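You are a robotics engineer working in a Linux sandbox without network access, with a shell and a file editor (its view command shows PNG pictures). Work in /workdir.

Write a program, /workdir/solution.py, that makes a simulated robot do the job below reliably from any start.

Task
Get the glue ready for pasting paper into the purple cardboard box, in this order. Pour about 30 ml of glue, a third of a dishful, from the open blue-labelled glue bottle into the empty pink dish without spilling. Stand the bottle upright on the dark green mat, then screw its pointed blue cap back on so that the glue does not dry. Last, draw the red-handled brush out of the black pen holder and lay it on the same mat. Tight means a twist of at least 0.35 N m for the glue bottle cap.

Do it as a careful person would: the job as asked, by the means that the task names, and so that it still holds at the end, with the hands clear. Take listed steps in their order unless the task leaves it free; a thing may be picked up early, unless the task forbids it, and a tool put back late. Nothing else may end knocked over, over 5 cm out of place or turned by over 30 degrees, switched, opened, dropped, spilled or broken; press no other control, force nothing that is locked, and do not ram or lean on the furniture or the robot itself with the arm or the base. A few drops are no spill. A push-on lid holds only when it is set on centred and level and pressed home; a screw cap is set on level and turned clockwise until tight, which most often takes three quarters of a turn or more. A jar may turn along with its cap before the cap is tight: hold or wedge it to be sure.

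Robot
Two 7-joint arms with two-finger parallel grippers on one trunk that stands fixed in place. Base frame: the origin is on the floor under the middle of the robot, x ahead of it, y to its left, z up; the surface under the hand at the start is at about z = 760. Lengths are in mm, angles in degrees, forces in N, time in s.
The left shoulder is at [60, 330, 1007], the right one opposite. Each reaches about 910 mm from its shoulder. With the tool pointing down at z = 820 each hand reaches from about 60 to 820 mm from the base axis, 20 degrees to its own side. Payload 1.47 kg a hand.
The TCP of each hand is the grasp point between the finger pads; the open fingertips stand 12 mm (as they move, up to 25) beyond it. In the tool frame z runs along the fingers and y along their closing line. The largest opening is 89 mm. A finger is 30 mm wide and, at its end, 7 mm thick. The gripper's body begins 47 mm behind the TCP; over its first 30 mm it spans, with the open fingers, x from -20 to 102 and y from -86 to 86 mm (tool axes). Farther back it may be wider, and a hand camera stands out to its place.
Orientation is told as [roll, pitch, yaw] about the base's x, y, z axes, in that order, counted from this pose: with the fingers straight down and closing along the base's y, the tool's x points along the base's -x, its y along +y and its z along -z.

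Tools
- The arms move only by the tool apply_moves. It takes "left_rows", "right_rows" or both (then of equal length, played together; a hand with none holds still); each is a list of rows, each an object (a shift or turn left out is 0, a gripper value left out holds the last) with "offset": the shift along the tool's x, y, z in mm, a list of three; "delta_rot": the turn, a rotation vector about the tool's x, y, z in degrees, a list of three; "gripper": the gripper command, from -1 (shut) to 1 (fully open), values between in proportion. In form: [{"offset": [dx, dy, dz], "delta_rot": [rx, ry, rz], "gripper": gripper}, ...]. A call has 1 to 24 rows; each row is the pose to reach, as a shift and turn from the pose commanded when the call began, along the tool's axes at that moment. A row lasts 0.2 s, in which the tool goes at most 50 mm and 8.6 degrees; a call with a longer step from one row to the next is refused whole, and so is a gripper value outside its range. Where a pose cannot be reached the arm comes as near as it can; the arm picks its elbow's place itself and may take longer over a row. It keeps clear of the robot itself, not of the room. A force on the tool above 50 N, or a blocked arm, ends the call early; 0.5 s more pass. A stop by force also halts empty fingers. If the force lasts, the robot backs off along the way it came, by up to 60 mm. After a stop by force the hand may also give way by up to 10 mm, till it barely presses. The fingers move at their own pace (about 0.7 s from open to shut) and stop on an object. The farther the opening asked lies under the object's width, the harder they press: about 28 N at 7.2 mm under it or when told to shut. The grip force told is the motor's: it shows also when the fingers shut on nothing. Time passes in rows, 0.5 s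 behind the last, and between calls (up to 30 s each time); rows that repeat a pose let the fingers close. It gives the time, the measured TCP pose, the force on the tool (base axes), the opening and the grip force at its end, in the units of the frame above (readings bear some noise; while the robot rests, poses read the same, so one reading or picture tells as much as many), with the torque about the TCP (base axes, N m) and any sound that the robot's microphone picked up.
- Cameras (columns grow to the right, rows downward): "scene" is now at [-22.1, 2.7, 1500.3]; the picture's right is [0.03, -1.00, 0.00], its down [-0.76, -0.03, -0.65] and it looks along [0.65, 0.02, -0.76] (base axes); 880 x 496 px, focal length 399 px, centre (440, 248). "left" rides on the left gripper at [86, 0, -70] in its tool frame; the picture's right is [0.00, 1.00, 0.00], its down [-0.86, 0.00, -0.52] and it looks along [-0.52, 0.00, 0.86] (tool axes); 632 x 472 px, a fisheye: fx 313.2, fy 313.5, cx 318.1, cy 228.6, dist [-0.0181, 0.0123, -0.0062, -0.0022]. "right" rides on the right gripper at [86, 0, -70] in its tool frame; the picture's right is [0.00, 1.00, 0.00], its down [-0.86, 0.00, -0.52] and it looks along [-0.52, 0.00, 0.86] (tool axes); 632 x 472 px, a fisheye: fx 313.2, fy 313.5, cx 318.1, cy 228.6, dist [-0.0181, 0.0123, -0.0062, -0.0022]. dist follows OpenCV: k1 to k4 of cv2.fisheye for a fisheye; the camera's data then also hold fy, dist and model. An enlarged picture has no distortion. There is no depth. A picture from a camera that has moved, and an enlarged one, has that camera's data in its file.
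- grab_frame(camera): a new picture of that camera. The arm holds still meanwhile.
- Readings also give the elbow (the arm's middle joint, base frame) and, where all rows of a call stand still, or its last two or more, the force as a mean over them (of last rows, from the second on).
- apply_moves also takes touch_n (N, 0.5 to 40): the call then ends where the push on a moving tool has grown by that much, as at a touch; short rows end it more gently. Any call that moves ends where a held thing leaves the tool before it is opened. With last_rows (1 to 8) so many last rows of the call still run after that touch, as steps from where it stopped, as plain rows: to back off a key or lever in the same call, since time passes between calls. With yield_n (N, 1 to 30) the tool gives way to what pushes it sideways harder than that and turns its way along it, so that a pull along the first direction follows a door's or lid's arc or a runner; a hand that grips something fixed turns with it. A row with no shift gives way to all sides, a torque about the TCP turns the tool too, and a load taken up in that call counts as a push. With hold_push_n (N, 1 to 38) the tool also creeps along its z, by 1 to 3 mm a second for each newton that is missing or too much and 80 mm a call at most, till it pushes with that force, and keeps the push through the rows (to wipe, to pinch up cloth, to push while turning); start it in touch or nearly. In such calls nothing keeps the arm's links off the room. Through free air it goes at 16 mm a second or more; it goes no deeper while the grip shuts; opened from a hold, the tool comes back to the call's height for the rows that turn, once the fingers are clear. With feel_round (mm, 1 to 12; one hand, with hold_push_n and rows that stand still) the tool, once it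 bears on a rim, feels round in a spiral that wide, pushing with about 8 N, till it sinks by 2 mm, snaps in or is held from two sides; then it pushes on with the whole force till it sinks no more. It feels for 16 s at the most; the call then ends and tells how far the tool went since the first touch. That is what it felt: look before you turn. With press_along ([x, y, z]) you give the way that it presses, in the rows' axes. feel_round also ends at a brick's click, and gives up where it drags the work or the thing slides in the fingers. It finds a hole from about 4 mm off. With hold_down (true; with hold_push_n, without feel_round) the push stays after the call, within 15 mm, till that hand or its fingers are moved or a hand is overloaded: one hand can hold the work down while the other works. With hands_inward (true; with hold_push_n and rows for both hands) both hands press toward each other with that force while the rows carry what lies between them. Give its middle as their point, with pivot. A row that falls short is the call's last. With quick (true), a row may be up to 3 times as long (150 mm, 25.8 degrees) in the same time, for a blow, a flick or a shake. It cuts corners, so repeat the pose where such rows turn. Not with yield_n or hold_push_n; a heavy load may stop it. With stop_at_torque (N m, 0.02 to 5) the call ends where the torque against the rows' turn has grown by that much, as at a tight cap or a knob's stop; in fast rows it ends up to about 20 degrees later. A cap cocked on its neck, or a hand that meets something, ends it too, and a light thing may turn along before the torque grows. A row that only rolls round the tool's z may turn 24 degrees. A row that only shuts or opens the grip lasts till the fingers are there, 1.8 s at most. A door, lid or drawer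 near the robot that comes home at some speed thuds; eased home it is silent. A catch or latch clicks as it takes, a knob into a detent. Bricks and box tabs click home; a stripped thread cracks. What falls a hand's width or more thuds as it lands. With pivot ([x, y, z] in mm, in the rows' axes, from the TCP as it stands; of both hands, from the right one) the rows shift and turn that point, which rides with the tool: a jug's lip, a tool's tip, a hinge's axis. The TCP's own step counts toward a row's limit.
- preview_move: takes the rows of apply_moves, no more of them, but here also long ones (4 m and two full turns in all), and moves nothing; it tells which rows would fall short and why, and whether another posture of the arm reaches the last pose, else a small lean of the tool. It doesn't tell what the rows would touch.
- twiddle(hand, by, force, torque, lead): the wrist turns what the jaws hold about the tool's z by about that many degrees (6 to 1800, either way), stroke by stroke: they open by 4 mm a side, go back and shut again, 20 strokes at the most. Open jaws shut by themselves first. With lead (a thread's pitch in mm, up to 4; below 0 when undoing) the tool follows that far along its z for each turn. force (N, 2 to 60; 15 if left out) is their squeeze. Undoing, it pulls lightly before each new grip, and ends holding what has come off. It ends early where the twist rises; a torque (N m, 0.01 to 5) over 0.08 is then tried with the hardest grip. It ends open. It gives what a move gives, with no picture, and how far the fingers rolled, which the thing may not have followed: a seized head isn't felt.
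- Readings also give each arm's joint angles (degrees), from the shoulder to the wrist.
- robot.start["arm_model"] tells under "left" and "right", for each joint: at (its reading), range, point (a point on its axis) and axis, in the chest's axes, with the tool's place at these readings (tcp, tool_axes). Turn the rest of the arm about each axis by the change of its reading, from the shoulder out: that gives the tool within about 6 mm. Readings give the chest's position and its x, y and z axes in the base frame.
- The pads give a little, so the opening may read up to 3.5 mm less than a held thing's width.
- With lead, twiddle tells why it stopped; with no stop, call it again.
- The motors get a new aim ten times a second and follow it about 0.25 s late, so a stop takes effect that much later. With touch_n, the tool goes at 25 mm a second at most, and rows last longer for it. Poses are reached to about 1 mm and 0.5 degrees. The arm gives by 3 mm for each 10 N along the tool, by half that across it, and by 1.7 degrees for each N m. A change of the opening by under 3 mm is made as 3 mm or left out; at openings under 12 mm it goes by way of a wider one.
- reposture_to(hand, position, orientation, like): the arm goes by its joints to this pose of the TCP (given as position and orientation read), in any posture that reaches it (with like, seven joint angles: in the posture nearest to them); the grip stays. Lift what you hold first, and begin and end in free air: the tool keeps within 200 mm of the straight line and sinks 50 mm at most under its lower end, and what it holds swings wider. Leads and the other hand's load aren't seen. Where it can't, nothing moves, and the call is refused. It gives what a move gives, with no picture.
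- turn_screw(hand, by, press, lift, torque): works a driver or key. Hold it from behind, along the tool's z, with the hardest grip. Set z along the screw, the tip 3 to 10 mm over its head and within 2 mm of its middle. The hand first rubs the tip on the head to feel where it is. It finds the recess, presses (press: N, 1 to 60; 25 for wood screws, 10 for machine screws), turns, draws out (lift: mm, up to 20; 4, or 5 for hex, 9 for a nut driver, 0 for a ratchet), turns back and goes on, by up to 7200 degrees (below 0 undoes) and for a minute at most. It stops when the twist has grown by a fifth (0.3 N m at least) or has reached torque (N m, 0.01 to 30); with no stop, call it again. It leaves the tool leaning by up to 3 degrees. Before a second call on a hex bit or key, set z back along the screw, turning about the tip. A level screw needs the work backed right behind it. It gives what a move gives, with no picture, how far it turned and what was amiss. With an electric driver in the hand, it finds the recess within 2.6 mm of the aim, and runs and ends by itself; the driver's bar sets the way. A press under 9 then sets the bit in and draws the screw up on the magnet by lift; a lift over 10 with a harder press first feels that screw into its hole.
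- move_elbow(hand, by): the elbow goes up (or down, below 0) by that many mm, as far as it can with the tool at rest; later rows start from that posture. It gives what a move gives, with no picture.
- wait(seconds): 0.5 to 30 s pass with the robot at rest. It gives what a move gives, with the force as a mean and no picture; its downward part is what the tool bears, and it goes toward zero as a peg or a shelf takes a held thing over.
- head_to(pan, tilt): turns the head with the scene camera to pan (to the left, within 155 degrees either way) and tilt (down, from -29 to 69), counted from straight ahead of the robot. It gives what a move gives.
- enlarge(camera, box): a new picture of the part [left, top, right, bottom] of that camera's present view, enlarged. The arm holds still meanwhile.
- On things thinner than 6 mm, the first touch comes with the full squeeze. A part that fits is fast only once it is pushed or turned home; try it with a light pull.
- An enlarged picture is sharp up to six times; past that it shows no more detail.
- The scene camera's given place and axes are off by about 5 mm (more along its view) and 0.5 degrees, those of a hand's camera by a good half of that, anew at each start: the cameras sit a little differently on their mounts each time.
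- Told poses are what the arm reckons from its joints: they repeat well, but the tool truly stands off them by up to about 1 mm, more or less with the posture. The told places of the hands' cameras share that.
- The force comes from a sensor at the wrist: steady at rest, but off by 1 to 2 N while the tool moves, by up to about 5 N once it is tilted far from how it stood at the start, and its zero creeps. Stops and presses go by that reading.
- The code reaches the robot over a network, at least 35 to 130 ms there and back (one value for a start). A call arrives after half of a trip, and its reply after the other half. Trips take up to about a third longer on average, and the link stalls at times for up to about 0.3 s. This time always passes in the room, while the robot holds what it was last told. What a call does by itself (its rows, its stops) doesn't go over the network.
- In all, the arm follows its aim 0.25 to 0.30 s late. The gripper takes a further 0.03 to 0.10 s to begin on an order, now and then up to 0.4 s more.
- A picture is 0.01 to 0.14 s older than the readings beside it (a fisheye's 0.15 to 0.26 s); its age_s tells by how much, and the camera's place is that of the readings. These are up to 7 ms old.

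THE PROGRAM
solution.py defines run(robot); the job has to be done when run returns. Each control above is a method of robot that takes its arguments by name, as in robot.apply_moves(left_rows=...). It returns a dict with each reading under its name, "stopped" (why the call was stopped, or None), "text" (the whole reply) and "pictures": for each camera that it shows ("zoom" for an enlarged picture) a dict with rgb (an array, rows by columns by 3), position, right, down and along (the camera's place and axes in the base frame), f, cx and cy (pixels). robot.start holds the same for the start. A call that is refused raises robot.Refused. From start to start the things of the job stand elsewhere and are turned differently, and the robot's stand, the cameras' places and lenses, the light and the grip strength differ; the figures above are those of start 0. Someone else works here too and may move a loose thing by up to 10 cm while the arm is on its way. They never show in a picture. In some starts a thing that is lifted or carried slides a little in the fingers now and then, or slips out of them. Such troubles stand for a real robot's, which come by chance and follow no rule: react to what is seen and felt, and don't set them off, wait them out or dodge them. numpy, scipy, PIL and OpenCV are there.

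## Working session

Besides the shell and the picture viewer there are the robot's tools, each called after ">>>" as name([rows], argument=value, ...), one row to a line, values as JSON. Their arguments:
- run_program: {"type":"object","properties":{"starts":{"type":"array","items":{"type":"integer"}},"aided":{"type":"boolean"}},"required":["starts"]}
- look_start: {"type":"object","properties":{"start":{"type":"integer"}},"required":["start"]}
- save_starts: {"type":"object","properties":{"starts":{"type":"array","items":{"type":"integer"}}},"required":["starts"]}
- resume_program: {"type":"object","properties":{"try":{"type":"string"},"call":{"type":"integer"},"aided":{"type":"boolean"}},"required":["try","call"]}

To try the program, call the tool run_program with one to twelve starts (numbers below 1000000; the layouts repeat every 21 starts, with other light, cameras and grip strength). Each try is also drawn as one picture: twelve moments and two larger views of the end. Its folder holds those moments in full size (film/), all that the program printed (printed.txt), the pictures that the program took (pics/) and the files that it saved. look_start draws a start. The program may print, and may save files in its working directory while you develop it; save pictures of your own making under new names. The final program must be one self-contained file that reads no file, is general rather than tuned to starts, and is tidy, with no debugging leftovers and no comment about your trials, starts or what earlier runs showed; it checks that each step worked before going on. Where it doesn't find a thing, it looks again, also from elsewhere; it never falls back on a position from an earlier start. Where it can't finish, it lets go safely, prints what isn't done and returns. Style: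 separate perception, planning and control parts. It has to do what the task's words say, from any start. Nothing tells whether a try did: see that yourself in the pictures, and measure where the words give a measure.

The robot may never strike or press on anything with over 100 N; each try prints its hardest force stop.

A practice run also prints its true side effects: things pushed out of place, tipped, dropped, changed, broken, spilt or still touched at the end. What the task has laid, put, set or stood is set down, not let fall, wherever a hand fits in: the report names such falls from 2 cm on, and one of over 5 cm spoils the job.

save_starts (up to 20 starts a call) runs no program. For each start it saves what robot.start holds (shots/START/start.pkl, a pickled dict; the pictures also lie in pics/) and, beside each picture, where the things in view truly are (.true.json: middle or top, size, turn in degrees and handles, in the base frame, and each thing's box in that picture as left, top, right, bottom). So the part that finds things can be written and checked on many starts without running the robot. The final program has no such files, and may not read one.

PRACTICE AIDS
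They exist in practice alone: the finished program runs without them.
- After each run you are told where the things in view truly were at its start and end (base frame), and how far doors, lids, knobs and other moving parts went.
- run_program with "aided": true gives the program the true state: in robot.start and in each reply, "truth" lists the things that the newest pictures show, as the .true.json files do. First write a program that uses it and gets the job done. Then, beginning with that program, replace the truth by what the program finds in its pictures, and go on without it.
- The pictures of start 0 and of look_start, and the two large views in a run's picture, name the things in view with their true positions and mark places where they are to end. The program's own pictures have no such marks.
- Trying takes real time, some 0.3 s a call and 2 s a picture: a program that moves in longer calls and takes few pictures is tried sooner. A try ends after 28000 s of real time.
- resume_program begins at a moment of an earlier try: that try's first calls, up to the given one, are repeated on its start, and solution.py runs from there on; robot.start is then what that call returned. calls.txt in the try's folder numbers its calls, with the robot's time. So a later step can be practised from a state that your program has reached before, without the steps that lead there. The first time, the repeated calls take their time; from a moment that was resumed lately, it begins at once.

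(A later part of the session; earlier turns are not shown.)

```bash
cd /workdir && cat parts/4_control.py
```

```text
# ========================================================================= control

Pace = namedtuple('Pace', 'step angle')    # of one row
BRISK, CAREFUL, FEELING = Pace(40, 8), Pace(22, 5), Pace(1.5, 1)
ROWS_PER_CALL = 20
ROUNDS = 14
PARKING_POSTURE = (52, -63, -38, 120, -36, 113, -163)
LOOKOUT_POSTURE = (62, -27, -24, 120, -11, 85, -138)
TIGHT = 0.35    # N m
STEPS = ('pour the glue', 'stand the bottle on the mat', 'screw the cap on', 'lay the brush on the mat')


class Rig:
    """The robot and its latest readings."""

    def __init__(self, robot):
        self.robot = robot
        self.readings = dict(robot.start)

    def call(self, control, **arguments):
        try:
            reply = getattr(self.robot, control)(**arguments)
        except self.robot.Refused as refusal:
            raise Trouble(f'{control} was refused: {refusal}') from None
        self.readings.update(reply)
        return reply


class Camera:
    def __init__(self, rig, name):
        self.rig, self.name = rig, name
        self.gains = colour_gains(rig.robot.start['pictures'][name])
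        self.offset = np.zeros(3)
        self.latest = None

    def view(self):
        self.rig.call('wait', seconds=0.5)
        picture = self.rig.call('grab_frame', camera=self.name)['pictures'][self.name]
        self.latest = View(picture, self.gains, self.offset)
        return self.latest

    def correct(self, error):
        """Allow from now on for the latest view having shown things too near by error."""
        self.offset = self.offset + self.latest.axes @ error

    def closer(self, view, point, radius):
        """The surroundings of a point in the present view, enlarged if they are small in it."""
        if radius * view.scale(point) > view.size[1] / 3:
            return view
        reply = self.rig.call('enlarge', camera=self.name, box=view.box_round(point, radius))
        close = View(reply['pictures']['zoom'], self.gains)
        close.origin = view.origin
        return close

    def find(self, view, shape, scene, near=None):
        """The pose of a thing on the table in the present view, or None."""
        feet = [pose[:3, 3] for pose, score in candidates(view, shape) if score > shape.least_score / 3]
        best = Sighting(None, shape.least_score)
        for foot in [foot for foot in feet if near is None or apart(foot, near) < 150][:3]:
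            close = self.closer(view, foot + shape.middle * Z, 1.8 * shape.size)
            best = likeliest([best, fit_resting(close, shape, scene.grounded(foot))])
            if best.score > shape.least_score + 0.17:
                break
        return best.pose

    def find_top(self, view, shape, foot, span):
        """The bottle's foot as told from the shape on its top in the present view, or None."""
        close = self.closer(view, foot + shape.middle * Z, 45)
        pose, score = fit_standing(close, shape, foot, 3, span)
        return pose[:3, 3] if score > shape.least_score else None


class Hand:
    """One arm with its gripper and its camera."""

    def __init__(self, rig, name):
        self.rig, self.name = rig, name
        self.side = 1 if name == 'left' else -1
        chest = shift(rig.readings['chest position'])
        chest[:3, :3] = np.array(rig.readings['chest axes']).T
        self.arm = Arm(rig.readings['arm_model'][name], chest)
        self.camera = Camera(rig, name)
        self.calibrated = False

    def reading(self, name):
        return np.array(self.rig.readings[f'{self.name}_{name}'], float)

    @property
    def pose(self):
        return pose_from_reading(self.reading('position'), self.reading('orientation'))

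    @property
    def posture(self):
        return self.reading('joint angles')

    @property
    def opening(self):
        return float(self.reading('opening'))

    def body(self):
        return self.arm.body(self.posture, self.opening)

    def ways(self):
        return Ways(self.arm, [self.posture], [self.pose])

    def rest(self, seconds):
        self.rig.call('wait', seconds=seconds)

    def twist(self):
        """The torque on the resting hand about the upright."""
        self.rest(0.5)
        return self.reading('wrist_torque')[2]

    def play(self, rows, **options):
        return self.rig.call('apply_moves', **{f'{self.name}_rows': rows}, **options)['stopped']

    def move(self, corners, pace=BRISK, **stop):
        """Go through the poses; true if the touch or twist named in stop ended the move."""
        poses = subdivide(self.pose, corners, *pace)
        for first in range(0, len(poses), ROWS_PER_CALL):
            part = poses[first:first + ROWS_PER_CALL]
            steps = np.linalg.inv(self.pose) @ part
            stopped = self.play([{'offset': step[:3, 3].tolist(), 'delta_rot': turn_between(np.eye(4), step).tolist()}
                                 for step in steps], **stop)
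            if stopped and stop and 'asked' in stopped:
                return True
            if stopped:
                raise Trouble(stopped)
            if np.linalg.norm((self.pose - part[-1])[:3, 3]) > 10:
                raise Trouble(f'the {self.name} hand fell short of its goal')
        return False

    def settle(self, pose):
        """Go to a pose, and make up for what a long move leaves over."""
        self.move([pose], CAREFUL)
        if np.linalg.norm((self.pose - pose)[:3, 3]) > 0.5:
            self.move([pose], CAREFUL)

    def feel_down(self, depth, force=3):
        """Sink until something is touched; false if nothing was within the depth."""
        return self.move([raised(self.pose, -depth)], FEELING, touch_n=force)

    def leap(self, pose, posture):
        reply = self.rig.call('reposture_to', hand=self.name, position=pose[:3, 3].tolist(),
                              orientation=orientation_reading(pose), like=[float(angle) for angle in posture])
        if reply['stopped']:
            raise Trouble(reply['stopped'])

    def open_to(self, opening):
        self.play([{'gripper': min(1.0, opening / 44.4 - 1)}])

    def shut_on(self, name, width):
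        self.play([{'gripper': -1.0}])
        if abs(self.opening - width) > 4:
            raise Trouble(f'the fingers missed the {name}')

    def park(self):
        parking = aim((300, 480 * self.side, 1120), 0, 0)
        if apart(self.pose[:3, 3], parking[:3, 3]) > 20:
            self.leap(parking, PARKING_POSTURE)

    def calibrate(self):
        """Learn where the camera truly sits, from the clearer of two looks at the open fingers."""
        self.open_to(89)
        fits = [mount_offset(self.camera.view(), self.pose)]
        self.park()
        fits.append(mount_offset(self.camera.view(), self.pose))
        self.camera.offset, _ = max(fits, key=lambda fit: fit[1])
        self.calibrated = True

    def let_go(self):
        """Set down whatever is still between the pads, and draw the hand back."""
        if self.reading('finger_force') > 5 and self.opening > 2:
            self.feel_down(self.pose[2, 3] - TABLE)
        self.open_to(self.opening + 25)
        if self.pose[2, 3] < TABLE + 300:
            back = self.pose @ shift(-80 * Z)
            self.move([back, shift([-40, 0, max(0, TABLE + 270 - back[2, 3])]) @ back], CAREFUL)


class Load:
    """A thing between a hand's pads; a marker on it tells the hand's camera how far it slides."""

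    def __init__(self, hand, name, marker, hold):
        self.hand, self.name, self.marker, self.hold = hand, name, marker, hold
        self.width = hand.opening
        self.seen = self._see(hold, 0)
        if self.seen is None:
            raise Trouble(f'the {name} is not between the fingers as planned')

    def in_hand(self):
        return abs(self.hand.opening - self.width) < 3

    def _see(self, expected, doubt):
        """The marker's pose in the tool's frame, or None; expected holds unless another fits better by doubt."""
        camera, tool = self.hand.camera, self.hand.pose
        view = camera.closer(camera.view(), place(tool @ expected, self.marker.middle * Z), 1.4 * self.marker.size)
        seen, score = fit_held(view, self.marker, tool, expected)
        if score < self.marker.least_score:
            return None
        return seen if score > likeness(view, self.marker, tool @ expected) + doubt else expected

    def follow(self):
        """Bring the hold up to date; false if the marker does not show."""
        seen = self._see(self.seen, 0.18)
        if seen is not None:
            self.hold, self.seen = seen @ np.linalg.inv(self.seen) @ self.hold, seen
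        return seen is not None

    def check(self):
        """The thing's present pose in the tool's frame."""
        if not (self.follow() and self.in_hand()):
            raise Trouble(f'the {self.name} has slipped')
        return self.hold


class Memory:
    """Close looks at things, each of which overrules the look from afar for as long as that shows no change."""

    def __init__(self):
        self.afar, self.close = {}, {}

    def weigh(self, name, point, sighting):
        """What to go by, now that a sighting from afar has put a thing at a point."""
        if name not in self.afar or apart(self.afar[name], point) > 5:
            self.afar[name], self.close[name] = point, sighting
        return self.close[name]


def required(plan, purpose):
    if plan is None:
        raise Trouble(f'no clear way to {purpose}')
    return plan


class Job:
    """The steps of the job; each can be begun anew from a fresh look at the table."""

    def __init__(self, robot):
        self.rig = Rig(robot)
        self.head = Camera(self.rig, 'scene')
        self.hands = [Hand(self.rig, 'left'), Hand(self.rig, 'right')]
        self.scene = Scene()
        self.memory = Memory()
        self.poured = 0.0
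        self.portion = None     # the last one poured
        self.cap_spot = None    # where the cap last stood
        self.tight = False
        self.brush_laid = False

    def work(self):
        """Do the first step that is seen to be open, until none is; gives the steps that are left."""
        actions, done = (self.handle_bottle, self.handle_bottle, self.screw_cap, self.lay_brush), 0
        for _ in range(ROUNDS):
            try:
                for hand in self.hands:
                    if not hand.calibrated:
                        hand.calibrate()
                done = self.steps_done()
                if done == len(STEPS):
                    break
                actions[done]()
            except Trouble as trouble:
                print(f'Trouble: {trouble}')
                self.clear_hands()
        return STEPS[done:]

    def steps_done(self):
        """How many steps hold, from the first on, by a fresh look at the table."""
        if self.poured < ENOUGH:
            self.survey(BOTTLE, DISH)
            return 0
        self.survey(BOTTLE, CAP)
        if not self.scene.bottle_in_place():
            return 1
        self.tight = self.tight and self.scene.bottle_top is CAP_ON
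        if not self.tight:
            return 2
        self.spot_brush()
        return 4 if self.brush_laid and self.scene.brush_in_place() else 3

    def other(self, hand):
        return self.hands[hand is self.hands[0]]

    def choose(self, planner, *variants):
        """The hand that has the best plan and that plan, or None; each variant is the planner's further arguments."""
        plans = [(hand, planner(hand.arm, hand.posture, self.scene, *variant, self.other(hand).body()))
                 for hand in self.hands for variant in variants or [()]]
        return max((pair for pair in plans if pair[1]), key=lambda pair: pair[1].merit, default=None)

    def clear_hands(self):
        for hand in sorted(self.hands, key=lambda hand: -hand.pose[2, 3]):
            for action in (hand.let_go, hand.park):
                try:
                    action()
                except Trouble as trouble:
                    print(f'Trouble while letting go: {trouble}')

    # ---------------------------------------------------------------- looking round

    def lookouts(self):
        """Cameras that have been brought to one place after another from which the table shows."""
        for hand in self.hands:
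            hand.park()
        for pan, tilt in ((0, 52), (25, 58), (-25, 58)):
            self.rig.call('head_to', pan=pan, tilt=tilt)
            yield self.head
        for hand in self.hands:
            hand.leap(aim((400, 150 * hand.side, 1090), 0, 0), LOOKOUT_POSTURE)
            try:
                yield hand.camera
            finally:
                hand.park()

    def survey(self, *needed):
        """Find the mat and the things on the table anew, from more places while one is missing."""
        scene = self.scene = Scene()
        with closing(self.lookouts()) as cameras:
            for camera in cameras:
                view = camera.view()
                if scene.mat is None:
                    scene.mat = find_mat(view)
                    if scene.mat is None:
                        continue
                    scene.box_front = find_box_front(view)
                    scene.bystanders = find_bystanders(view, scene.mat)
                if all([shape.name in scene.feet or self.locate(camera, view, shape) for shape in (BOTTLE, DISH, CAP)]):
                    return
        missing = ['mat'] if scene.mat is None else [shape.name for shape in needed if shape.name not in scene.feet]
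        if missing:
            raise Trouble('cannot find the ' + ' and the '.join(missing))

    def locate(self, camera, view, shape):
        """Note where a thing is; false if the view does not show it."""
        scene = self.scene
        if shape is CAP and self.cap_spot is not None and BOTTLE.name in scene.feet:
            if camera.find_top(view, CAP_ON, scene.feet[BOTTLE.name], 4) is not None:
                scene.feet[CAP.name], scene.bottle_top = scene.feet[BOTTLE.name], CAP_ON
                return True
        pose = camera.find(view, shape, scene)
        if pose is not None:
            scene.note(shape, self.memory.weigh(shape.name, pose[:3, 3], pose))
        return pose is not None

    def spot_brush(self):
        with closing(self.lookouts()) as cameras:
            for camera in cameras:
                view = camera.closer(camera.view(), place(self.scene.mat, (80, -60, 0)), 320)
                rod = find_brush(view, self.scene.mat)
                if rod is not None:
                    self.scene.brush = self.memory.weigh('brush', rod.end, rod)
                    return
        raise Trouble('cannot find the brush')

    def confirm(self, hand, shape, leeway=35):
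        """Find a thing with the hand's camera; it must be about as it was last seen."""
        scene, view = self.scene, hand.camera.view()
        expected, fallen = scene.feet[shape.name], scene.cap_is_fallen()
        pose = hand.camera.find(view, shape, scene, expected)
        if pose is not None:
            self.memory.close[shape.name] = pose
            scene.note(shape, pose)
        if pose is None or apart(pose[:3, 3], expected) > leeway or scene.cap_is_fallen() != fallen:
            raise Trouble(f'the {shape.name} is no longer as it was seen')
        return view, scene.feet[shape.name]

    # ------------------------------------------------------------------- the bottle

    def handle_bottle(self):
        """Take the bottle, pour what is still wanting, and stand it on the mat."""
        to_pour = self.poured < ENOUGH
        hand, plan = required(self.choose(plan_bottle, (to_pour,)), 'handle the bottle')
        bottle, weight = self.take_bottle(hand, plan)
        try:
            if to_pour:
                self.pour(hand, bottle, weight)
        finally:
            if bottle.in_hand():
                self.stand_bottle(hand, bottle)

    def take_bottle(self, hand, plan):
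        """Take the bottle from the side and lift it; gives it as a load, and its weight."""
        heading = plan.choices[0]
        hand.open_to(89)
        hand.leap(bottle_approach(self.scene.feet[BOTTLE.name], heading)[0], plan.first)
        _, foot = self.confirm(hand, BOTTLE)
        hand.move([bottle_approach(foot, heading)[1]])
        self.confirm(hand, BOTTLE, 14)
        hand.move([bottle_grip(foot, heading)], CAREFUL)
        hand.rest(2)
        unloaded = hand.reading('ft_force')[2]
        hand.shut_on(BOTTLE.name, 2 * BOTTLE_RADIUS - 1)
        marker = HELD_CAP_ON if self.scene.bottle_top is CAP_ON else HELD_RING
        bottle = Load(hand, BOTTLE.name, marker, gripped(hand.pose, shift(foot) @ turn(Z, heading)))
        hand.move([raised(hand.pose, CARRY_HEIGHT)], CAREFUL)
        hand.rest(2)
        weight = unloaded - hand.reading('ft_force')[2]
        if (hand.pose @ bottle.check())[2, 3] < foot[2] + CARRY_HEIGHT - 15:
            raise Trouble('the bottle has slid down in the fingers')
        return bottle, weight

    def pour(self, hand, bottle, weight):
        """Bring the bottle over the dish and pour; if the dish has been moved, go after it."""
        for _ in range(3):
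            hold, dish, others = bottle.check(), self.scene.feet[DISH.name], self.other(hand).body()
            ways = add_landing(add_pour(hand.ways(), self.scene, hold, others), self.scene, hold, others)
            style = required(ways.best(), 'pour').choices[0]
            hand.move([upright_over(dish, style, hold), looking_over(dish, style, hold)], CAREFUL)
            try:
                if self.pour_portions(hand, bottle, weight, style):
                    return
            finally:
                if bottle.in_hand():
                    hand.move([looking_over(dish, style, bottle.hold), upright_over(dish, style, bottle.hold)], CAREFUL)
        raise Trouble('the dish does not stay in one place')

    def pour_portions(self, hand, bottle, weight, style):
        """Pour in portions, with a look into the dish before each; false if the dish is not as planned."""
        planned = self.scene.feet[DISH.name]
        for _ in range(16):
            hold = bottle.check()
            view, dish = self.confirm(hand, DISH, 150)
            if apart(dish, planned) > 35:
                return False
            self.poured = glue_in_dish(hand.camera.closer(view, dish + DISH_HEIGHT * Z, 60), dish)
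            if self.poured >= ENOUGH:
                return True
            if self.portion is None:
                self.portion = first_portion(weight, hold, self.poured)
            else:
                self.portion = next_portion(self.portion, hold, self.poured)
            way = tipping(dish, style, self.portion.tilt, hold)
            hand.move(way, CAREFUL)
            hand.rest(5)
            hand.move(way[-2::-1], CAREFUL)
            hand.rest(3)    # for the thread of glue to break
            hand.move([looking_over(dish, style, hold)], CAREFUL)
            hand.rest(4)    # for the pool to level
        raise Trouble('too little glue comes out')

    def stand_bottle(self, hand, bottle):
        """Set the bottle on the mat, and learn from its known place how far off the head's camera sees."""
        bottle.follow()
        hold = bottle.hold
        ways = add_landing(hand.ways(), self.scene, hold, self.other(hand).body())
        heading = required(ways.best(), 'the mat').choices[0]
        hand.move(bottle_landing(place(self.scene.mat, BOTTLE_SPOT), heading, hold)[:1], CAREFUL)
        corner = find_mat_corner(hand.camera.view(), self.scene.mat)
        spot = place(self.scene.mat, corner + BOTTLE_SPOT)
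        hand.move(bottle_landing(spot, heading, hold)[1:2], CAREFUL)
        bottle.follow()
        hand.move([raised(bottle_landing(spot, heading, bottle.hold)[2], 15)], CAREFUL)
        if not hand.feel_down(45):
            raise Trouble('the bottle did not meet the mat')
        hand.open_to(89)
        hand.move(backing_off(hand.pose), CAREFUL)
        self.survey(BOTTLE)
        error = (spot - self.scene.feet[BOTTLE.name]) * [1, 1, 0]
        self.head.correct(error if apart(error, corner) < 20 else corner)

    # ---------------------------------------------------------------------- the cap

    def screw_cap(self):
        if self.scene.bottle_top is CAP_ON:
            hand, heading = self.return_to_cap()
        elif not self.scene.cap_is_fallen() and (choice := self.choose(plan_cap)):
            hand, heading = self.put_cap_on(*choice)
        else:
            self.fetch_cap()
            return
        self.tighten(hand, heading)
        hand.move([raised(hand.pose, 75)], CAREFUL)
        self.release_bottle(self.other(hand))
        hand.move([shift([-120, 0, 40]) @ hand.pose])

    def fetch_cap(self):
        """Stand a stray cap up where it last stood."""
        spot = self.scene.feet[CAP.name] if self.cap_spot is None else self.cap_spot
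        hand, plan = required(self.choose(plan_fetching_cap, (spot,)), 'fetch the cap')
        pickup, spin = plan.choices
        hand.open_to(50)
        hand.leap(raised(stray_cap_grip(self.scene, pickup), 150), plan.first)
        for height in (70, 0):
            self.confirm(hand, CAP)
            hand.settle(raised(stray_cap_grip(self.scene, pickup), height))
        hand.shut_on(CAP.name, 2 * CAP_RADIUS - 1)
        hand.move(fetching(self.scene, pickup, spot, spin), CAREFUL)
        hand.let_go()

    def put_cap_on(self, hand, plan):
        """Take the cap and start it on the steadied bottle; gives the hand and its heading there."""
        heading, bottle = plan.choices[1], self.scene.feet[BOTTLE.name]
        cap = self.take_cap(hand, plan)
        way = [raised(hand.pose, 10), *carrying(hand.pose, bottle), *neck_approach(bottle, heading, cap.hold)]
        hand.move(way, CAREFUL)
        try:
            self.steady_bottle(hand, heading)
            if not any(self.seat_cap(hand, cap, heading) for _ in range(3)):
                raise Trouble('the cap does not go on the neck')
        except Trouble:
            if cap.in_hand():
                self.release_bottle(self.other(hand))
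                hand.move([raised(hand.pose, 20), *way[::-1]], CAREFUL)
            raise
        return hand, heading

    def return_to_cap(self):
        """Go to a cap that is on the bottle but not yet tight; gives the hand and its heading there."""
        hand, plan = required(self.choose(plan_tightening), 'reach the cap')
        (first_heading, heading), foot = plan.choices, self.scene.feet[BOTTLE.name]
        hand.open_to(50)
        hand.leap(neck_approach(foot, first_heading)[0], plan.first)
        hand.move(neck_approach(foot, heading), CAREFUL)
        self.steady_bottle(hand, heading)
        foot = self.find_neck(hand)
        hand.move([over_mouth(foot, heading, 40)], CAREFUL)
        hand.settle(over_mouth(foot, heading, -11))
        return hand, heading

    def take_cap(self, hand, plan):
        """Take the upright cap by its skirt; gives it as a load."""
        heading = plan.choices[0]
        hand.open_to(60)
        hand.leap(raised(cap_grip(self.scene.feet[CAP.name], heading), 200), plan.first)
        _, foot = self.confirm(hand, CAP)
        hand.move([raised(cap_grip(foot, heading), 55)])
        _, self.cap_spot = self.confirm(hand, CAP, 15)
        hand.move([raised(cap_grip(self.cap_spot, heading), 15)], CAREFUL)
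        hand.settle(cap_grip(self.cap_spot, heading))
        hand.shut_on(CAP.name, 2 * CAP_RADIUS - 1)
        return Load(hand, CAP.name, HELD_CAP, gripped(hand.pose, shift(self.cap_spot) @ turn(Z, heading)))

    def find_neck(self, hand):
        """Where the bottle stands, told from its top under the hand."""
        scene = self.scene
        foot = hand.camera.find_top(hand.camera.view(), scene.bottle_top, scene.feet[BOTTLE.name], 9)
        if foot is None:
            raise Trouble('the bottle is no longer where it was seen')
        scene.feet[BOTTLE.name] = foot
        return foot

    def steady_bottle(self, hand, heading):
        """Have the free hand hold the bottle while the other screws."""
        helper, foot = self.other(hand), self.find_neck(hand)
        turning = screwing_body(hand.arm, hand.posture, foot, heading)
        plan = required(plan_steadying(helper.arm, helper.posture, self.scene, hand.body(), turning), 'hold the bottle')
        helper.open_to(76)
        helper.leap(steadying(foot, plan.choices[0])[0], plan.first)
        helper.move([steadying(foot, plan.choices[0])[1]], CAREFUL)
        foot = self.find_neck(hand)
        helper.settle(steadying(foot, plan.choices[0])[2])
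        helper.shut_on(BOTTLE.name, 2 * BOTTLE_RADIUS - 1)

    def release_bottle(self, helper):
        if apart(helper.pose[:3, 3], self.scene.feet[BOTTLE.name]) < 150:
            helper.open_to(76)
            helper.move(stepping_back(helper.pose), CAREFUL)
        helper.park()

    def seat_cap(self, hand, cap, heading):
        """Set the cap level on the neck and give it a first stroke; if it sticks, lift it off again."""
        hand.settle(over_mouth(self.find_neck(hand), heading + STROKE / 2, 45, cap.check()))
        foot, hold = self.find_neck(hand), cap.check()
        hand.move([over_mouth(foot, heading + STROKE / 2, 12, hold)], CAREFUL)
        hand.settle(over_mouth(foot, heading + STROKE / 2, 6, hold))

        def depth():
            return foot[2] + BOTTLE_HEIGHT - (hand.pose @ hold)[2, 3]

        hand.feel_down(24)
        if depth() < 7:
            hand.play([{}] * 3, hold_push_n=8, feel_round=4, press_along=(-hand.pose[2, :3]).tolist())
        seated = hand.pose
        if 7 <= depth() < 16:
            axis = self.scene.feet[BOTTLE.name] = self.scene.grounded((seated @ hold)[:3, 3])
            if not hand.move(screwing(seated, axis, STROKE), CAREFUL, stop_at_torque=TIGHT):
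                return True
        hand.move([seated, raised(seated, 60)], CAREFUL)
        return False

    def tighten(self, hand, heading):
        """Turn the cap clockwise, stroke by stroke, until it bears more than the tight twist."""
        axis = self.scene.feet[BOTTLE.name]
        hand.open_to(2 * CAP_RADIUS + 10)
        for _ in range(14):
            back = (heading + STROKE / 2 - azimuth(hand.pose[:3, 2]) + 180) % 360 - 180
            hand.move([turn_about(axis, Z, angle) @ hand.pose for angle in np.linspace(0, back, 9)[1:]])
            hand.shut_on(CAP.name, 2 * CAP_RADIUS - 1)
            slack, twist = hand.twist(), 0.0
            if hand.move(screwing(hand.pose, axis, STROKE), CAREFUL, stop_at_torque=TIGHT):
                for _ in range(12):
                    hand.move(screwing(hand.pose, axis, 2.5))
                    twist = max(twist, hand.twist() - slack)
                    if twist > TIGHT + 0.15:
                        break
            hand.open_to(2 * CAP_RADIUS + 10)
            self.tight = twist > TIGHT + 0.06
            if self.tight:
                return
        raise Trouble('the cap does not get tight')

    # -------------------------------------------------------------------- the brush

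    def lay_brush(self):
        hand, plan = required(self.choose(plan_brush, (0,), (180,)), 'handle the brush')
        style, heading = self.approach_brush(hand, plan)
        rod = self.scene.brush
        hand.move(brush_approach(rod, style)[1:], CAREFUL)
        if lies_flat(rod):
            hand.feel_down(25)
            hand.move([raised(hand.pose, 1.5)])
        hand.shut_on('brush', 9)
        way = brush_landing(place(self.scene.mat, BRUSH_SPOT), heading, np.linalg.inv(hand.pose) @ brush_pose(rod))
        for corners in (drawing_out(rod, hand.pose), way[:3]):
            hand.move(corners, CAREFUL)
            if hand.opening < 4:
                raise Trouble('the brush has slipped')
        if not hand.feel_down(30):
            raise Trouble('the brush did not meet the mat')
        self.brush_laid = hand.opening > 4
        hand.open_to(28)
        hand.move([raised(hand.pose, 70), way[0]], CAREFUL)

    def approach_brush(self, hand, plan):
        """Come before the brush; gives the style and the heading, chosen anew by how it is seen from near by."""
        scene, style = self.scene, plan.choices[0]
        roll = style[1]
        hand.open_to(40)
        hand.leap(brush_approach(scene.brush, style)[0], plan.first)
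        self.measure_brush(hand, brush_approach(scene.brush, style)[0])
        ways = add_brush(hand.ways().branch(brush_styles(scene.brush, roll)), scene, roll, self.other(hand).body())
        style, heading = required(ways.best(), 'draw the brush out').choices
        far, near, _ = brush_approach(scene.brush, style)
        hand.move([far])
        self.measure_brush(hand, near)
        return style, heading

    def measure_brush(self, hand, pose):
        """Note the brush's handle as it is seen from both sides of a pose."""
        rod, strokes = self.scene.brush, []
        for side in (-28, 28):
            hand.move([pose @ shift(side * Y)])
            strokes.append(stroke_near(hand.camera.view(), rod))
        if None not in strokes:
            seen = rod_from_strokes(strokes, rod)
            if np.linalg.norm(seen.end - rod.end) < 60 and angle_between(seen.direction, rod.direction) < 30:
                self.scene.brush = self.memory.close['brush'] = seen
                return
        raise Trouble('the brush is no longer where it was seen')


def run(robot):
    left = Job(robot).work()
    print('Not done: ' + '; '.join(left) if left else 'All steps are done.')
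```

```bash
cd /workdir && sed -n 228,305p parts/3_planning.py; cat dev/faults.py; cat dev/mk.sh; ls dev; ls runs 2>/dev/null | tail -20
```

```text
        """Go on from the best ways of each choice so far with each of the options."""
        counts, ranks = {}, np.zeros(len(self.choices))
        for i in np.argsort(-self.merits()):
            ranks[i] = counts[self.choices[i]] = counts.get(self.choices[i], 0) + 1
        self._take(np.repeat(np.argsort(0.15 * ranks - self.merits())[:self.KEPT], len(options)))
        self.choices = [choice + (option,) for choice, option in zip(self.choices, itertools.cycle(options))]
        return self

    def go(self, corners, tool_balls, obstacles):
        """Follow the poses corners(*choices) as the robot would, and drop the ways that fail."""
        known = {choice: corners(*choice) for choice in set(self.choices)}
        for leg in range(len(next(iter(known.values()), ()))):
            if not self.choices:
                break
            goals = np.array([known[choice][leg] for choice in self.choices])
            count = steps_between(self.poses, goals, 70, 20)
            for i in range(1, count + 1):
                postures, miss, nimble = self.arm.solve(self.postures, blend(self.poses, goals, i / count), 3)
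                self.travel += np.abs(postures - self.postures).sum(1)
                self.room = np.minimum(self.room, np.where(miss < 3, (nimble - 0.08) / 0.2, -1))
                self._check(postures, tool_balls, obstacles)
                self.postures = postures
            self.poses = goals
            self._take(np.flatnonzero(self.room > 0))
        return self

    def best(self):
        if not self.choices:
            return None
        i = int(np.argmax(self.merits()))
        return Plan(self.merits()[i], self.first[i], self.postures[i], self.choices[i])


def aim(point, heading, lean, roll=0.0):
    """The tool at a point, leaning from straight down toward a heading; roll 180 puts the camera on top."""
    return shift(point) @ turn(Z, heading) @ turn(Y, -lean) @ TOOL_DOWN @ turn(Z, roll)


def raised(pose, height):
    return shift(height * Z) @ pose


def drawn_back(pose, distance):
    """The pose moved level, against the way that the fingers point."""
    return shift(-distance * unit(pose[:3, 2] * [1, 1, 0])) @ pose


def on_fingertips(pose, height):
    """The pose raised or lowered until the lower corner of its fingertips is at a height."""
    return raised(pose, height - place(pose, [(-15, 0, 25), (15, 0, 25)])[:, 2].min())


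def gripped(tool, pose):
    """The pose in the tool's frame of a thing that the pads have pushed to their middle."""
    hold = np.linalg.inv(tool) @ pose
    return shift(-hold[1, 3] * Y) @ hold


def bottle_grip(foot, heading):
    return aim(foot + GRIP_HEIGHT * Z, heading, 65, 180) @ shift(-3 * Z)


def bottle_approach(foot, heading):
    """Poses from which to look at the bottle, far and near, and the pose that takes it."""
    grip = bottle_grip(foot, heading)
    return [raised(drawn_back(grip, 120), 170), drawn_back(grip, 95), grip]


NOMINAL_HOLD = np.linalg.inv(bottle_grip(np.zeros(3), 0))


def pouring(dish, style, tilt, hold, lip_height=None):
    """The tool's pose with the bottle's lip over the dish; style is the pour's heading and side."""
    heading, side = style
    if lip_height is None:
        drop = BOTTLE_HEIGHT * np.cos(np.radians(tilt)) + 15 * np.sin(np.radians(tilt))
        lip_height = max(DISH_HEIGHT + 37, drop + 42)
    bottle = (shift(dish + lip_height * Z) @ turn(Z, heading) @ shift(-3 * X) @ turn(Y, tilt)

_KEYS={54:(360.4, -154.6, 1101.6),55:(413.1, -207.1, 1075.8),56:(410.6, -212.7, 1097.8),57:(427.8, -176.4, 1053.7),58:(353.3, -169.0, 1110.7),59:(340.7, -193.0, 1143.2),
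60:(380.8, -262.7, 1058.7),61:(393.2, -244.4, 1052.7),62:(415.5, -202.0, 1091.3),63:(419.6, -195.1, 1040.3),64:(366.2, -138.7, 1102.8),65:(382.8, -259.7, 1065.8)}
_FAULTS={54:[],55:[],57:[('cap',5)],58:[],63:[],65:[('cap',21)],56:[],59:[],60:[],61:[],62:[],64:[]}
_F=[];_HELD=[None,0]
def _once(k):
    if k in _F: _F.remove(k);print('FAULT',k);return True
_shut=Hand.shut_on
def _sh(s,n,w): _shut(s,n,w);_HELD[:]=[n,0]
Hand.shut_on=_sh
_play=Hand.play
def _pl(s,rows,**o):
    if 'offset' in rows[0] and not o:
        for f in _F:
            if f[0]==_HELD[0] and _HELD[1]+len(rows)>f[1]:
                i=max(0,f[1]-_HELD[1]-2);_once(f);rows=[dict(r) for r in rows[:i+3]];rows[i]['gripper']=(s.opening+9)/44.4-1
                _play(s,rows);_play(s,[{'gripper':-1.0}]);return 'the held thing left the tool'
        _HELD[1]+=len(rows)
    elif 'gripper' in rows[0]: _HELD[0]=None
    return _play(s,rows,**o)
Hand.play=_pl
_loc=Job.locate
def _lo(s,c,v,shape):
    r=_loc(s,c,v,shape)
    if r and (shape is not CAP or s.poured>=ENOUGH and s.head.offset.any()) and _once('fake '+shape.name): s.scene.feet[shape.name]=s.scene.feet[shape.name]+[50,70,0]
    return r
Job.locate=_lo
_fmc=find_mat_corner
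def find_mat_corner(v,m): return _fmc(v,m)+(np.array([10,-50,0]) if _once('spot') else 0)
_st=Job.steady_bottle
def _s(s,*a):
    _st(s,*a)
    if _once('steady'): raise Trouble('test')
Job.steady_bottle=_s
_ti=Job.tighten
def _t(s,*a):
    if _once('tighten'): raise Trouble('test')
    _ti(s,*a)
Job.tighten=_t
_fn=Job.find_neck
_NK=[0]
def _f(s,h):
    r=_fn(s,h);_NK[0]+=1
    return r+[5,-4,0] if _NK[0]==4 and _once('seat') else r
Job.find_neck=_f
_run2=run
def run(robot):
    p=np.array(robot.start['right_position']);k=min(_KEYS,key=lambda k:np.linalg.norm(p-_KEYS[k]));_F[:]=_FAULTS[k] if np.linalg.norm(p-_KEYS[k])<1 else [];_run2(robot)
#!/bin/bash
# mk.sh            -> clean program;  mk.sh dev [extra files] -> with logging tail
cd /workdir
if [ "$1" = dev ]; then shift; cat parts/[1234]*.py dev/tail.py "$@" > solution.py; else cat parts/[1234]*.py > solution.py; fi
python3 -m py_compile solution.py && wc -l solution.py
base.py
brushonce.py
brushonly.py
col.py
data.py
dump.py
dump2.py
dump3.py
e1.py
e2.py
e3.py
e4.py
e5.py
e6.py
faults.py
flow.py
heldset.pkl
heldset.py
iks.py
kin.py
level.py
ls.py
mk.sh
mktwin.py
mont.py
null.py
over.py
ovl.py
pic.py
pouronly.py
sum.py
t1.py
t10.py
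t11.py
t12.py
t13.py
t14.py
t15.py
t16.py
t17.py
t18.py
t19.py
t2.py
t20.py
t21.py
t22.py
t23.py
t24.py
t25.py
t26.py
t3.py
t30.py
t31.py
t32.py
t33.py
t34.py
t35.py
t36.py
t37.py
t4.py
t40.py
t41.py
t42.py
t43.py
t44.py
t45.py
t46.py
t47.py
t48.py
t5.py
t50.py
t51.py
t52.py
t6.py
t7.py
t8.py
t9.py
tail.py
twin.py
twin2.py
verify.py
vol.py
034_start63
034_start65
035_start245
035_start246
035_start247
035_start248
035_start249
035_start250
035_start251
035_start252
035_start253
035_start254
035_start255
035_start256
036_start207
036_start212
036_start215
036_start249
036_start250
036_start254
```

```bash
cd /workdir && cat parts/2_perception.py
```

```text
# ====================================================================== perception

# Colours as ranges of log(red / green) and log(blue / green), after white balance.
COLOURS = {
    'blue': ((-2.0, 0.02), (0.36, 3.0)),
    'pink': ((0.13, 0.60), (-0.10, 0.22)),
    'red': ((0.55, 3.0), (-0.60, 0.40)),
    'green': ((-4.0, -0.42), (-0.50, 0.0)),
    'purple': ((0.08, 0.45), (0.30, 1.0)),
    'teal': ((-1.2, -0.22), (0.02, 0.24)),
}

# Round things as stacked cones (height, radius, height, radius, part). Parts above 0 bear
# the thing's colour, part 0 may or may not, and part -1 does not.
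Shape = namedtuple('Shape', 'name colour cones middle size least_score')
BOTTLE = Shape('glue bottle', 'blue', (
    (0, 25, 11, 26, -1), (12, 26, 87, 26, 1), (88, 26, 99, 25.5, -1), (99, 25.5, 126, 11.5, -1),
    (128, 14, 131, 14, 2), (131, 10.5, 148, 10.5, 0)), 50, 52, 0.35)
CAP = Shape('cap', 'blue', (
    (0, 13.9, 15.8, 13.8, 1), (17, 5.5, 41.8, 1.8, 2)), 14, 28, 0.72)
DISH = Shape('dish', 'pink', (
    (0, 30, 33, 39, -1), (34, 40, 35, 40, 1), (35.1, 34, 35.2, 34, 0)), 35, 80, 0.45)
RING = Shape('neck ring', 'blue', (
    (128.7, 13.7, 130.3, 13.7, 1), (130.4, 11.5, 130.5, 11.5, 0)), 130, 28, 0.35)
CAP_ON = Shape('cap on the bottle', 'blue', (
    (128, 14, 135, 14, 0), (136, 13.9, 151.8, 13.8, 1), (153, 5.5, 177.8, 1.8, 2)), 150, 28, 0.7)
BYSTANDER = Shape('small bottle', 'teal', (
    (6, 23, 34, 23, 1), (36, 23, 80, 23, -1), (80, 23, 110, 15, -1)), 20, 46, 0.1)

# The same things as a hand's camera sees them between its fingers; the neck hides half of its ring.
HELD_RING = RING._replace(cones=((128, 14, 131, 14, 1), (131, 11, 148, 11, 0)), least_score=0.75)
HELD_CAP = CAP._replace(least_score=0.5)
HELD_CAP_ON = CAP_ON._replace(least_score=0.5)

# The outline of a fully open finger as its hand's camera sees it, in the tool's frame.
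FINGER_OUTLINE = np.array([(15, 52, -3), (15, 52, 11), (15, 46.5, 11),
                           (14, 44.4, 10), (-14, 44.4, 10), (-14, 44.4, -15)])

CIRCLE = np.array([[np.cos(a), np.sin(a), 0] for a in np.linspace(0, 2 * np.pi, 24, endpoint=False)])
Sighting = namedtuple('Sighting', 'pose score')


def likeliest(sightings):
    return max(sightings, key=lambda sighting: sighting.score)


def colour_gains(picture):
    """Channel gains that make a picture of the mostly grey room neutral."""
    rgb = picture['rgb'][::4, ::4].reshape(-1, 3).astype(float) + 1
    bright = rgb[rgb.sum(1) > np.median(rgb.sum(1))]
    return 1 / np.median(bright / bright.mean(1, keepdims=True), axis=0)


class View:
    """One picture with the camera that took it."""

    def __init__(self, picture, gains, offset=np.zeros(3)):
        self.axes = np.array([picture['right'], picture['down'], picture['along']], float)
        self.origin = picture['position'] + offset @ self.axes
        self.focal = np.array([picture['f'], picture.get('fy', picture['f'])], float)
        self.centre = np.array([picture['cx'], picture['cy']], float)
        self.fisheye = picture['dist'] if picture.get('model') == 'fisheye' else None
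        self.rgb = cv2.GaussianBlur(picture['rgb'].astype(np.float32), (0, 0), 0.7) * np.float32(gains)
        self.size = np.array(self.rgb.shape[1::-1])
        logs = np.log(self.rgb + 4)
        self.redness = logs[..., 0] - logs[..., 1]
        self.blueness = logs[..., 2] - logs[..., 1]
        self._paints = {}

    def paint(self, colour):
        """How much each pixel has the colour, from 0 to 1."""
        if colour not in self._paints:
            inside = [np.minimum(value - low, high - value)
                      for value, (low, high) in zip((self.redness, self.blueness), COLOURS[colour])]
            lit = np.clip((self.rgb.max(2) - 18) / 10, 0, 1)
            self._paints[colour] = np.clip(0.5 + np.minimum(*inside) / 0.1, 0, 1) * lit
        return self._paints[colour]

    def _bent(self, angle):
        return angle * (1 + sum(k * angle ** (2 * i + 2) for i, k in enumerate(self.fisheye)))

    def project(self, points):
        local = (np.asarray(points, float) - self.origin) @ self.axes.T
        if self.fisheye is None:
            flat = local[..., :2] / np.maximum(local[..., 2:], 1.0)
        else:
            radius = np.linalg.norm(local[..., :2], axis=-1, keepdims=True) + 1e-9
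            angle = np.minimum(np.arctan2(radius, local[..., 2:]), 1.4)
            flat = local[..., :2] / radius * self._bent(angle)
        return flat * self.focal + self.centre - 0.5

    def rays(self, pixels):
        flat = (np.asarray(pixels, float) + 0.5 - self.centre) / self.focal
        if self.fisheye is not None:
            radius = np.linalg.norm(flat, axis=-1, keepdims=True) + 1e-9
            angle = radius
            for _ in range(6):
                angle = angle * radius / self._bent(angle)
            flat = flat / radius * np.tan(np.minimum(angle, 1.5))
        return unit(np.concatenate([flat, np.ones_like(flat[..., :1])], axis=-1) @ self.axes)

    def at_height(self, pixels, height):
        """Where the pixels' rays come down to a height."""
        rays = self.rays(pixels)
        reach = (height - self.origin[2]) / np.minimum(rays[..., 2:], -1e-3)
        return self.origin + reach * rays

    def scale(self, point):
        """Pixels per mm at a point."""
        return self.focal[0] / np.linalg.norm(np.asarray(point) - self.origin)

    def shows(self, point, margin=0):
        pixel = self.project(point)
        return bool(np.all(pixel >= margin) and np.all(pixel < self.size - margin))

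    def box_round(self, point, radius):
        """A square round a point, inside the picture, for an enlargement."""
        half = min(radius * self.scale(point), self.size[1] / 2 - 1)
        middle = np.clip(self.project(point), half, self.size - half - 1)
        return [*(middle - half).tolist(), *(middle + half).tolist()]

    def patches(self, colour, least=6):
        """The pixels of each connected patch of a colour, largest first."""
        mask = cv2.morphologyEx(np.uint8(self.paint(colour) > 0.5), cv2.MORPH_CLOSE, np.ones((3, 3)))
        _, labels, stats, _ = cv2.connectedComponentsWithStats(mask)
        areas = stats[1:, cv2.CC_STAT_AREA]
        return [np.argwhere(labels == i + 1)[:, ::-1] for i in np.argsort(-areas)[:25] if areas[i] >= least]


def likeness(view, shape, pose):
    """How well the shape, drawn at a pose, covers its colour and no more: 1 at best."""
    cones = np.array(shape.cones, float)
    ends = cones[:, :4].reshape(-1, 2, 2, 1, 1)
    outlines = view.project(place(pose, ends[:, :, 0] * Z + ends[:, :, 1] * CIRCLE)).reshape(len(cones), -1, 2)
    border = max(2.5, 5 * view.scale(pose[:3, 3]))
    low = np.clip(outlines.min((0, 1)) - border, 0, view.size).astype(int)
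    high = np.clip(outlines.max((0, 1)) + border + 2, 0, view.size).astype(int)
    if np.any(high - low < 3):
        return -1.0
    fine = max(1, int(160 / max(high - low)))
    paint = view.paint(shape.colour)[low[1]:high[1], low[0]:high[0]]
    paint = cv2.resize(paint, None, fx=fine, fy=fine)
    hulls = [cv2.convexHull(np.int32(((outline - low + 0.5) * fine - 0.5) * 16)) for outline in outlines]
    canvas = np.zeros(paint.shape, np.int8)
    cv2.polylines(canvas, hulls, True, -1, int(2 * border * fine), shift=4)
    eye = (view.origin - pose[:3, 3]) @ pose[:3, 2]
    for i in np.argsort(-np.abs(cones[:, [0, 2]].mean(1) - eye)):
        cv2.fillConvexPoly(canvas, hulls[i], int(cones[i, 4]), shift=4)

    def share(part):
        pixels = paint[canvas == part]
        return float(pixels.mean()) if pixels.size > 5 else 0.0

    return np.mean([share(part) for part in set(cones[:, 4]) if part > 0]) - 1.5 * share(-1)


def refine(score, best, step, finest):
    """The parameters near best at which score is highest, by a pattern search, and that score."""
    top, axes = score(best), np.eye(len(best))
    moves = [s * e for e in axes for s in (1, -1)]
    moves += [s * a + t * b for a, b in itertools.combinations(axes, 2) for s in (1, -1) for t in (1, -1)]
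    for _ in range(60):
        values = [score(best + step * move) for move in moves]
        if max(values) > top + 1e-4:
            best, top = best + step * moves[int(np.argmax(values))], max(values)
        elif step > finest:
            step /= 2
        else:
            break
    return best, top


def climb(score, spans, step, finest, starts=1):
    """Like refine, but from the best nodes of a grid that spans so many steps round zero."""
    grid = np.array(list(itertools.product(*(range(-span, span + 1) for span in spans))))
    nodes = sorted(grid, key=lambda node: 1e-3 * np.abs(node).sum() - score(step * node))
    return max((refine(score, step * node, step, finest) for node in nodes[:starts]), key=lambda fit: fit[1])


def fit_standing(view, shape, foot, step=4.0, span=0):
    """The best fit of an upright thing near foot, at foot's height."""
    def posed(offset):
        return shift(foot + np.append(offset, 0))

    offset, score = climb(lambda offset: likeness(view, shape, posed(offset)), (span, span), step,
                          max(0.15, 0.3 / view.scale(foot)))
    return Sighting(posed(offset), score)


def fallen_cap(point, heading, tilt):
    """The pose of a cap that lies with its skirt on a point and its nozzle toward a heading."""
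    height = CAP_RADIUS * np.sin(np.radians(tilt)) - SKIRT_MIDDLE * np.cos(np.radians(tilt))
    return shift(point + height * Z) @ turn(Z, heading) @ turn(Y, tilt) @ shift(-SKIRT_MIDDLE * Z)


def fit_fallen_cap(view, point):
    """The best fit near a point of a cap that lies on its skirt, or on its skirt and its tip."""
    def fit(heading, tilt):
        def posed(change):
            return fallen_cap(point + np.append(change[:2], 0), heading + 3 * change[2], tilt)

        change, score = refine(lambda change: likeness(view, CAP, posed(change)), np.zeros(3), 4.0, 0.5)
        return Sighting(posed(change), score)

    return likeliest(fit(heading, tilt) for heading in range(0, 360, 30) for tilt in (90, 115))


def fit_resting(view, shape, foot):
    """The best fit of a thing on the table: upright or, if it is the cap, perhaps on its side."""
    upright = fit_standing(view, shape, foot)
    if shape is not CAP or upright.score > 0.88:
        return upright
    return likeliest([upright, fit_fallen_cap(view, upright.pose[:3, 3])])


def fit_held(view, shape, tool, hold):
    """The best fit, in the tool's frame, of a thing that may have slid or swung between the pads."""
    def moved(change):
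        return shift(0.4 * change[0] * Y) @ turn(Y, 0.5 * change[1]) @ hold @ shift(change[2] * Z)

    change, score = climb(lambda change: likeness(view, shape, tool @ moved(change)), (2, 7, 3), 4.0, 0.3, starts=3)
    return Sighting(moved(change), score)


def mount_offset(view, tool):
    """How far a hand's camera sits from its told place, along its own axes, and how clearly that shows.

    It is the offset at which the outline of the dark, open fingers has the most contrast.
    """
    light = cv2.GaussianBlur(np.log(view.rgb.max(2) + 10), (0, 0), 0.8)
    outline = np.concatenate([np.linspace(start, end, int(np.linalg.norm(end - start)), endpoint=False)
                              for start, end in zip(FINGER_OUTLINE, FINGER_OUTLINE[1:])])
    points = place(tool, [outline, outline[::-1] * [1, -1, 1]])

    def contrast(offset):
        pixels = view.project(points - offset @ view.axes)
        outward = 1.5 * unit(np.gradient(pixels, axis=1)) @ [[0, 1], [-1, 0]]
        outside, inside = (cv2.remap(light, np.float32(pixels + side * outward), None, cv2.INTER_LINEAR)
                           for side in (1, -1))
        return float(np.mean(outside - inside))

    return climb(contrast, (6, 6, 10), 1.25, 0.1, starts=5)


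def within_reach(point):
    return 170 < point[0] < 960 and abs(point[1]) < 560


def candidates(view, shape):
    """Sightings of what might be the thing standing on the table, the likeliest first."""
    sightings = []
    for patch in view.patches(shape.colour):
        seed = view.at_height(patch.mean(0), TABLE + shape.middle)
        area = len(patch) / view.scale(seed) ** 2 / shape.size ** 2
        if within_reach(seed) and 0.025 < area < 8:
            sightings.append(fit_standing(view, shape, np.append(seed[:2], TABLE), shape.size / 12, 4))
    return sorted(sightings, key=lambda sighting: -sighting.score)


def flat_points(view, colour, height):
    """The largest patch of a colour within reach, laid out at a height; it may be empty."""
    for patch in view.patches(colour, least=200):
        points = view.at_height(patch, height)
        if within_reach(points[np.argmin(points[:, 0])]):
            return points
    return np.zeros((0, 3))


def find_mat(view):
    """The pose of the mat's near right corner, with x pointing away from the robot, or None."""
    points = flat_points(view, 'green', MAT_TOP)
    if len(points) == 0:
        return None
    front = points[points[:, 0] < points[:, 0].min() + 220]
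    _, sides, heading = cv2.minAreaRect(np.float32(front[:, :2]))
    if min(sides) < 150:
        return None
    mat = turn(Z, (heading + 45) % 90 - 45)
    low = np.percentile(place(mat.T, front), 0.3, axis=0)
    return mat @ shift([low[0], low[1], MAT_TOP])


def find_mat_corner(view, mat):
    """The mat's corner in the frame of its supposed pose; an edge that does not show counts as in place."""
    pixels = np.argwhere(view.paint('green') > 0.5)[:, ::-1]
    points = place(np.linalg.inv(mat), view.at_height(pixels, MAT_TOP))
    corner = np.zeros(3)
    for across, along in ((0, 1), (1, 0)):
        strip = points[(np.abs(points[:, across]) < 50) & (np.abs(points[:, along] - 150) < 130), across]
        if len(strip) > 300 and abs(np.percentile(strip, 1)) < 30:
            corner[across] = np.percentile(strip, 1)
    return corner


def find_bystanders(view, mat):
    """The feet of small bottles that stand before or beside the mat."""
    feet = [pose[:3, 3] for pose, score in candidates(view, BYSTANDER) if score > BYSTANDER.least_score]
    return [foot for foot in feet if foot[0] < mat[0, 3] - 25 or foot[1] < mat[1, 3]]


def find_box_front(view):
    """The two ends of the foot of the purple box's near face, or None."""
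    points = flat_points(view, 'purple', MAT_TOP)
    if len(points) == 0:
        return None
    foot = points[points[:, 0] < points[:, 0].min() + 30]
    return np.array([[foot[:, 0].min(), y] for y in (foot[:, 1].min(), foot[:, 1].max())])


Stroke = namedtuple('Stroke', 'origin normal ends pixels')
Rod = namedtuple('Rod', 'end direction length')


def red_strokes(view):
    """Thin straight red patches, the longest first: each as its plane of sight and its end rays."""
    strokes = []
    for patch in view.patches('red', least=40):
        rays = view.rays(patch)
        _, spread, (_, along, normal) = np.linalg.svd(rays, full_matrices=False)
        if spread[1] > 4.5 * spread[2]:
            ends = rays[np.argsort(rays @ along)[[0, -1]]]
            strokes.append(Stroke(view.origin, normal, unit(ends - np.outer(ends @ normal, normal)), patch))
    return sorted(strokes, key=lambda stroke: stroke.ends[0] @ stroke.ends[1])


def stroke_near(view, rod):
    """The longest stroke that runs about where a rod is expected, or None."""
    middle = rod.end + rod.length / 2 * rod.direction
    for stroke in red_strokes(view):
        if (angle_between(stroke.ends.sum(0), middle - view.origin) < 20
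                and abs(stroke.normal @ rod.direction) < 0.5):
            return stroke
    return None


def rod_between(first, last):
    return Rod(first, unit(last - first), np.linalg.norm(last - first))


def lies_flat(rod):
    return abs(rod.direction[2]) < 0.5


def rod_in_holder(view, stroke):
    """The red handle from one view, supposing that the brush stands in the pen holder."""
    upper, lower = view.project(view.origin + 100 * stroke.ends[np.argsort(-stroke.ends[:, 2])])
    return rod_between(view.at_height(upper, TABLE + 177), view.at_height(lower, TABLE + 72))


def rod_lying(view, stroke):
    """The red handle from one view, supposing that the brush lies; it is thickest near the bristles."""
    points = view.at_height(stroke.pixels, MAT_TOP + 3)
    bulk = np.average(points, axis=0, weights=np.linalg.norm(points - view.origin, axis=1) ** 3)
    ends = view.at_height(view.project(view.origin + 100 * stroke.ends), MAT_TOP + 3)
    return rod_between(*sorted(ends, key=lambda end: -apart(end, bulk)))


def find_brush(view, mat):
    """The red handle, standing in the holder beside the mat or lying somewhere, or None."""
    for stroke in red_strokes(view):
        standing, lying = rod_in_holder(view, stroke), rod_lying(view, stroke)
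        x, y, _ = place(np.linalg.inv(mat), standing.end)
        if 40 < x < 340 and -380 < y < -60 and 90 < standing.length < 145:
            return standing
        if within_reach(lying.end) and 95 < lying.length < 160:
            return lying
    return None


def rod_from_strokes(strokes, guess):
    """The red handle in space from its strokes in several views, pointing about as guess does."""
    normals = np.array([stroke.normal for stroke in strokes])
    direction = np.linalg.svd(normals)[2][-1]
    direction *= np.sign(direction @ guess.direction)
    levels = [stroke.normal @ stroke.origin for stroke in strokes]
    point = np.linalg.lstsq(np.vstack([normals, direction]), levels + [0], rcond=None)[0]
    spans = [sorted(np.linalg.lstsq(np.column_stack([direction, -ray]), stroke.origin - point, rcond=None)[0][0]
                    for ray in stroke.ends) for stroke in strokes]
    first, last = np.median(spans, axis=0)
    return Rod(point + first * direction, direction, last - first)


def glue_share(view, dish):
    """The share of the dish's mouth that glue covers, seen from above."""
    reach = np.arange(-50, 50.1, 0.25)
    grid = dish + np.dstack([*np.meshgrid(reach, reach), np.full((len(reach),) * 2, DISH_HEIGHT)])
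    pixels = np.float32(view.project(grid))
    redness = cv2.GaussianBlur(cv2.remap(view.redness, pixels, None, cv2.INTER_LINEAR), (0, 0), 2)
    outlines, _ = cv2.findContours(np.uint8(redness > 0.18), cv2.RETR_EXTERNAL, cv2.CHAIN_APPROX_SIMPLE)
    if not outlines:
        return None
    mouth = np.zeros(redness.shape, np.uint8)
    cv2.fillConvexPoly(mouth, cv2.convexHull(max(outlines, key=cv2.contourArea)), 1)
    if not 0.75 < mouth.sum() / 16 / (np.pi * DISH_RADIUS ** 2) < 1.15:
        return None
    inner = cv2.erode(mouth, np.ones((13, 13))) > 0
    return float(np.sum(redness[inner] < 0.15) / mouth.sum())


def glue_in_dish(view, dish):
    """The glue in the dish in ml: it first spreads over the floor, then rises up the sloping wall."""
    share = glue_share(view, dish)
    if share is None:
        raise Trouble('cannot see into the dish')
    return float(np.interp(share, (0.01, 0.23, 0.47, 0.515, 0.553, 0.585, 0.7), (0, 5, 13, 20, 29, 37, 70)))
```

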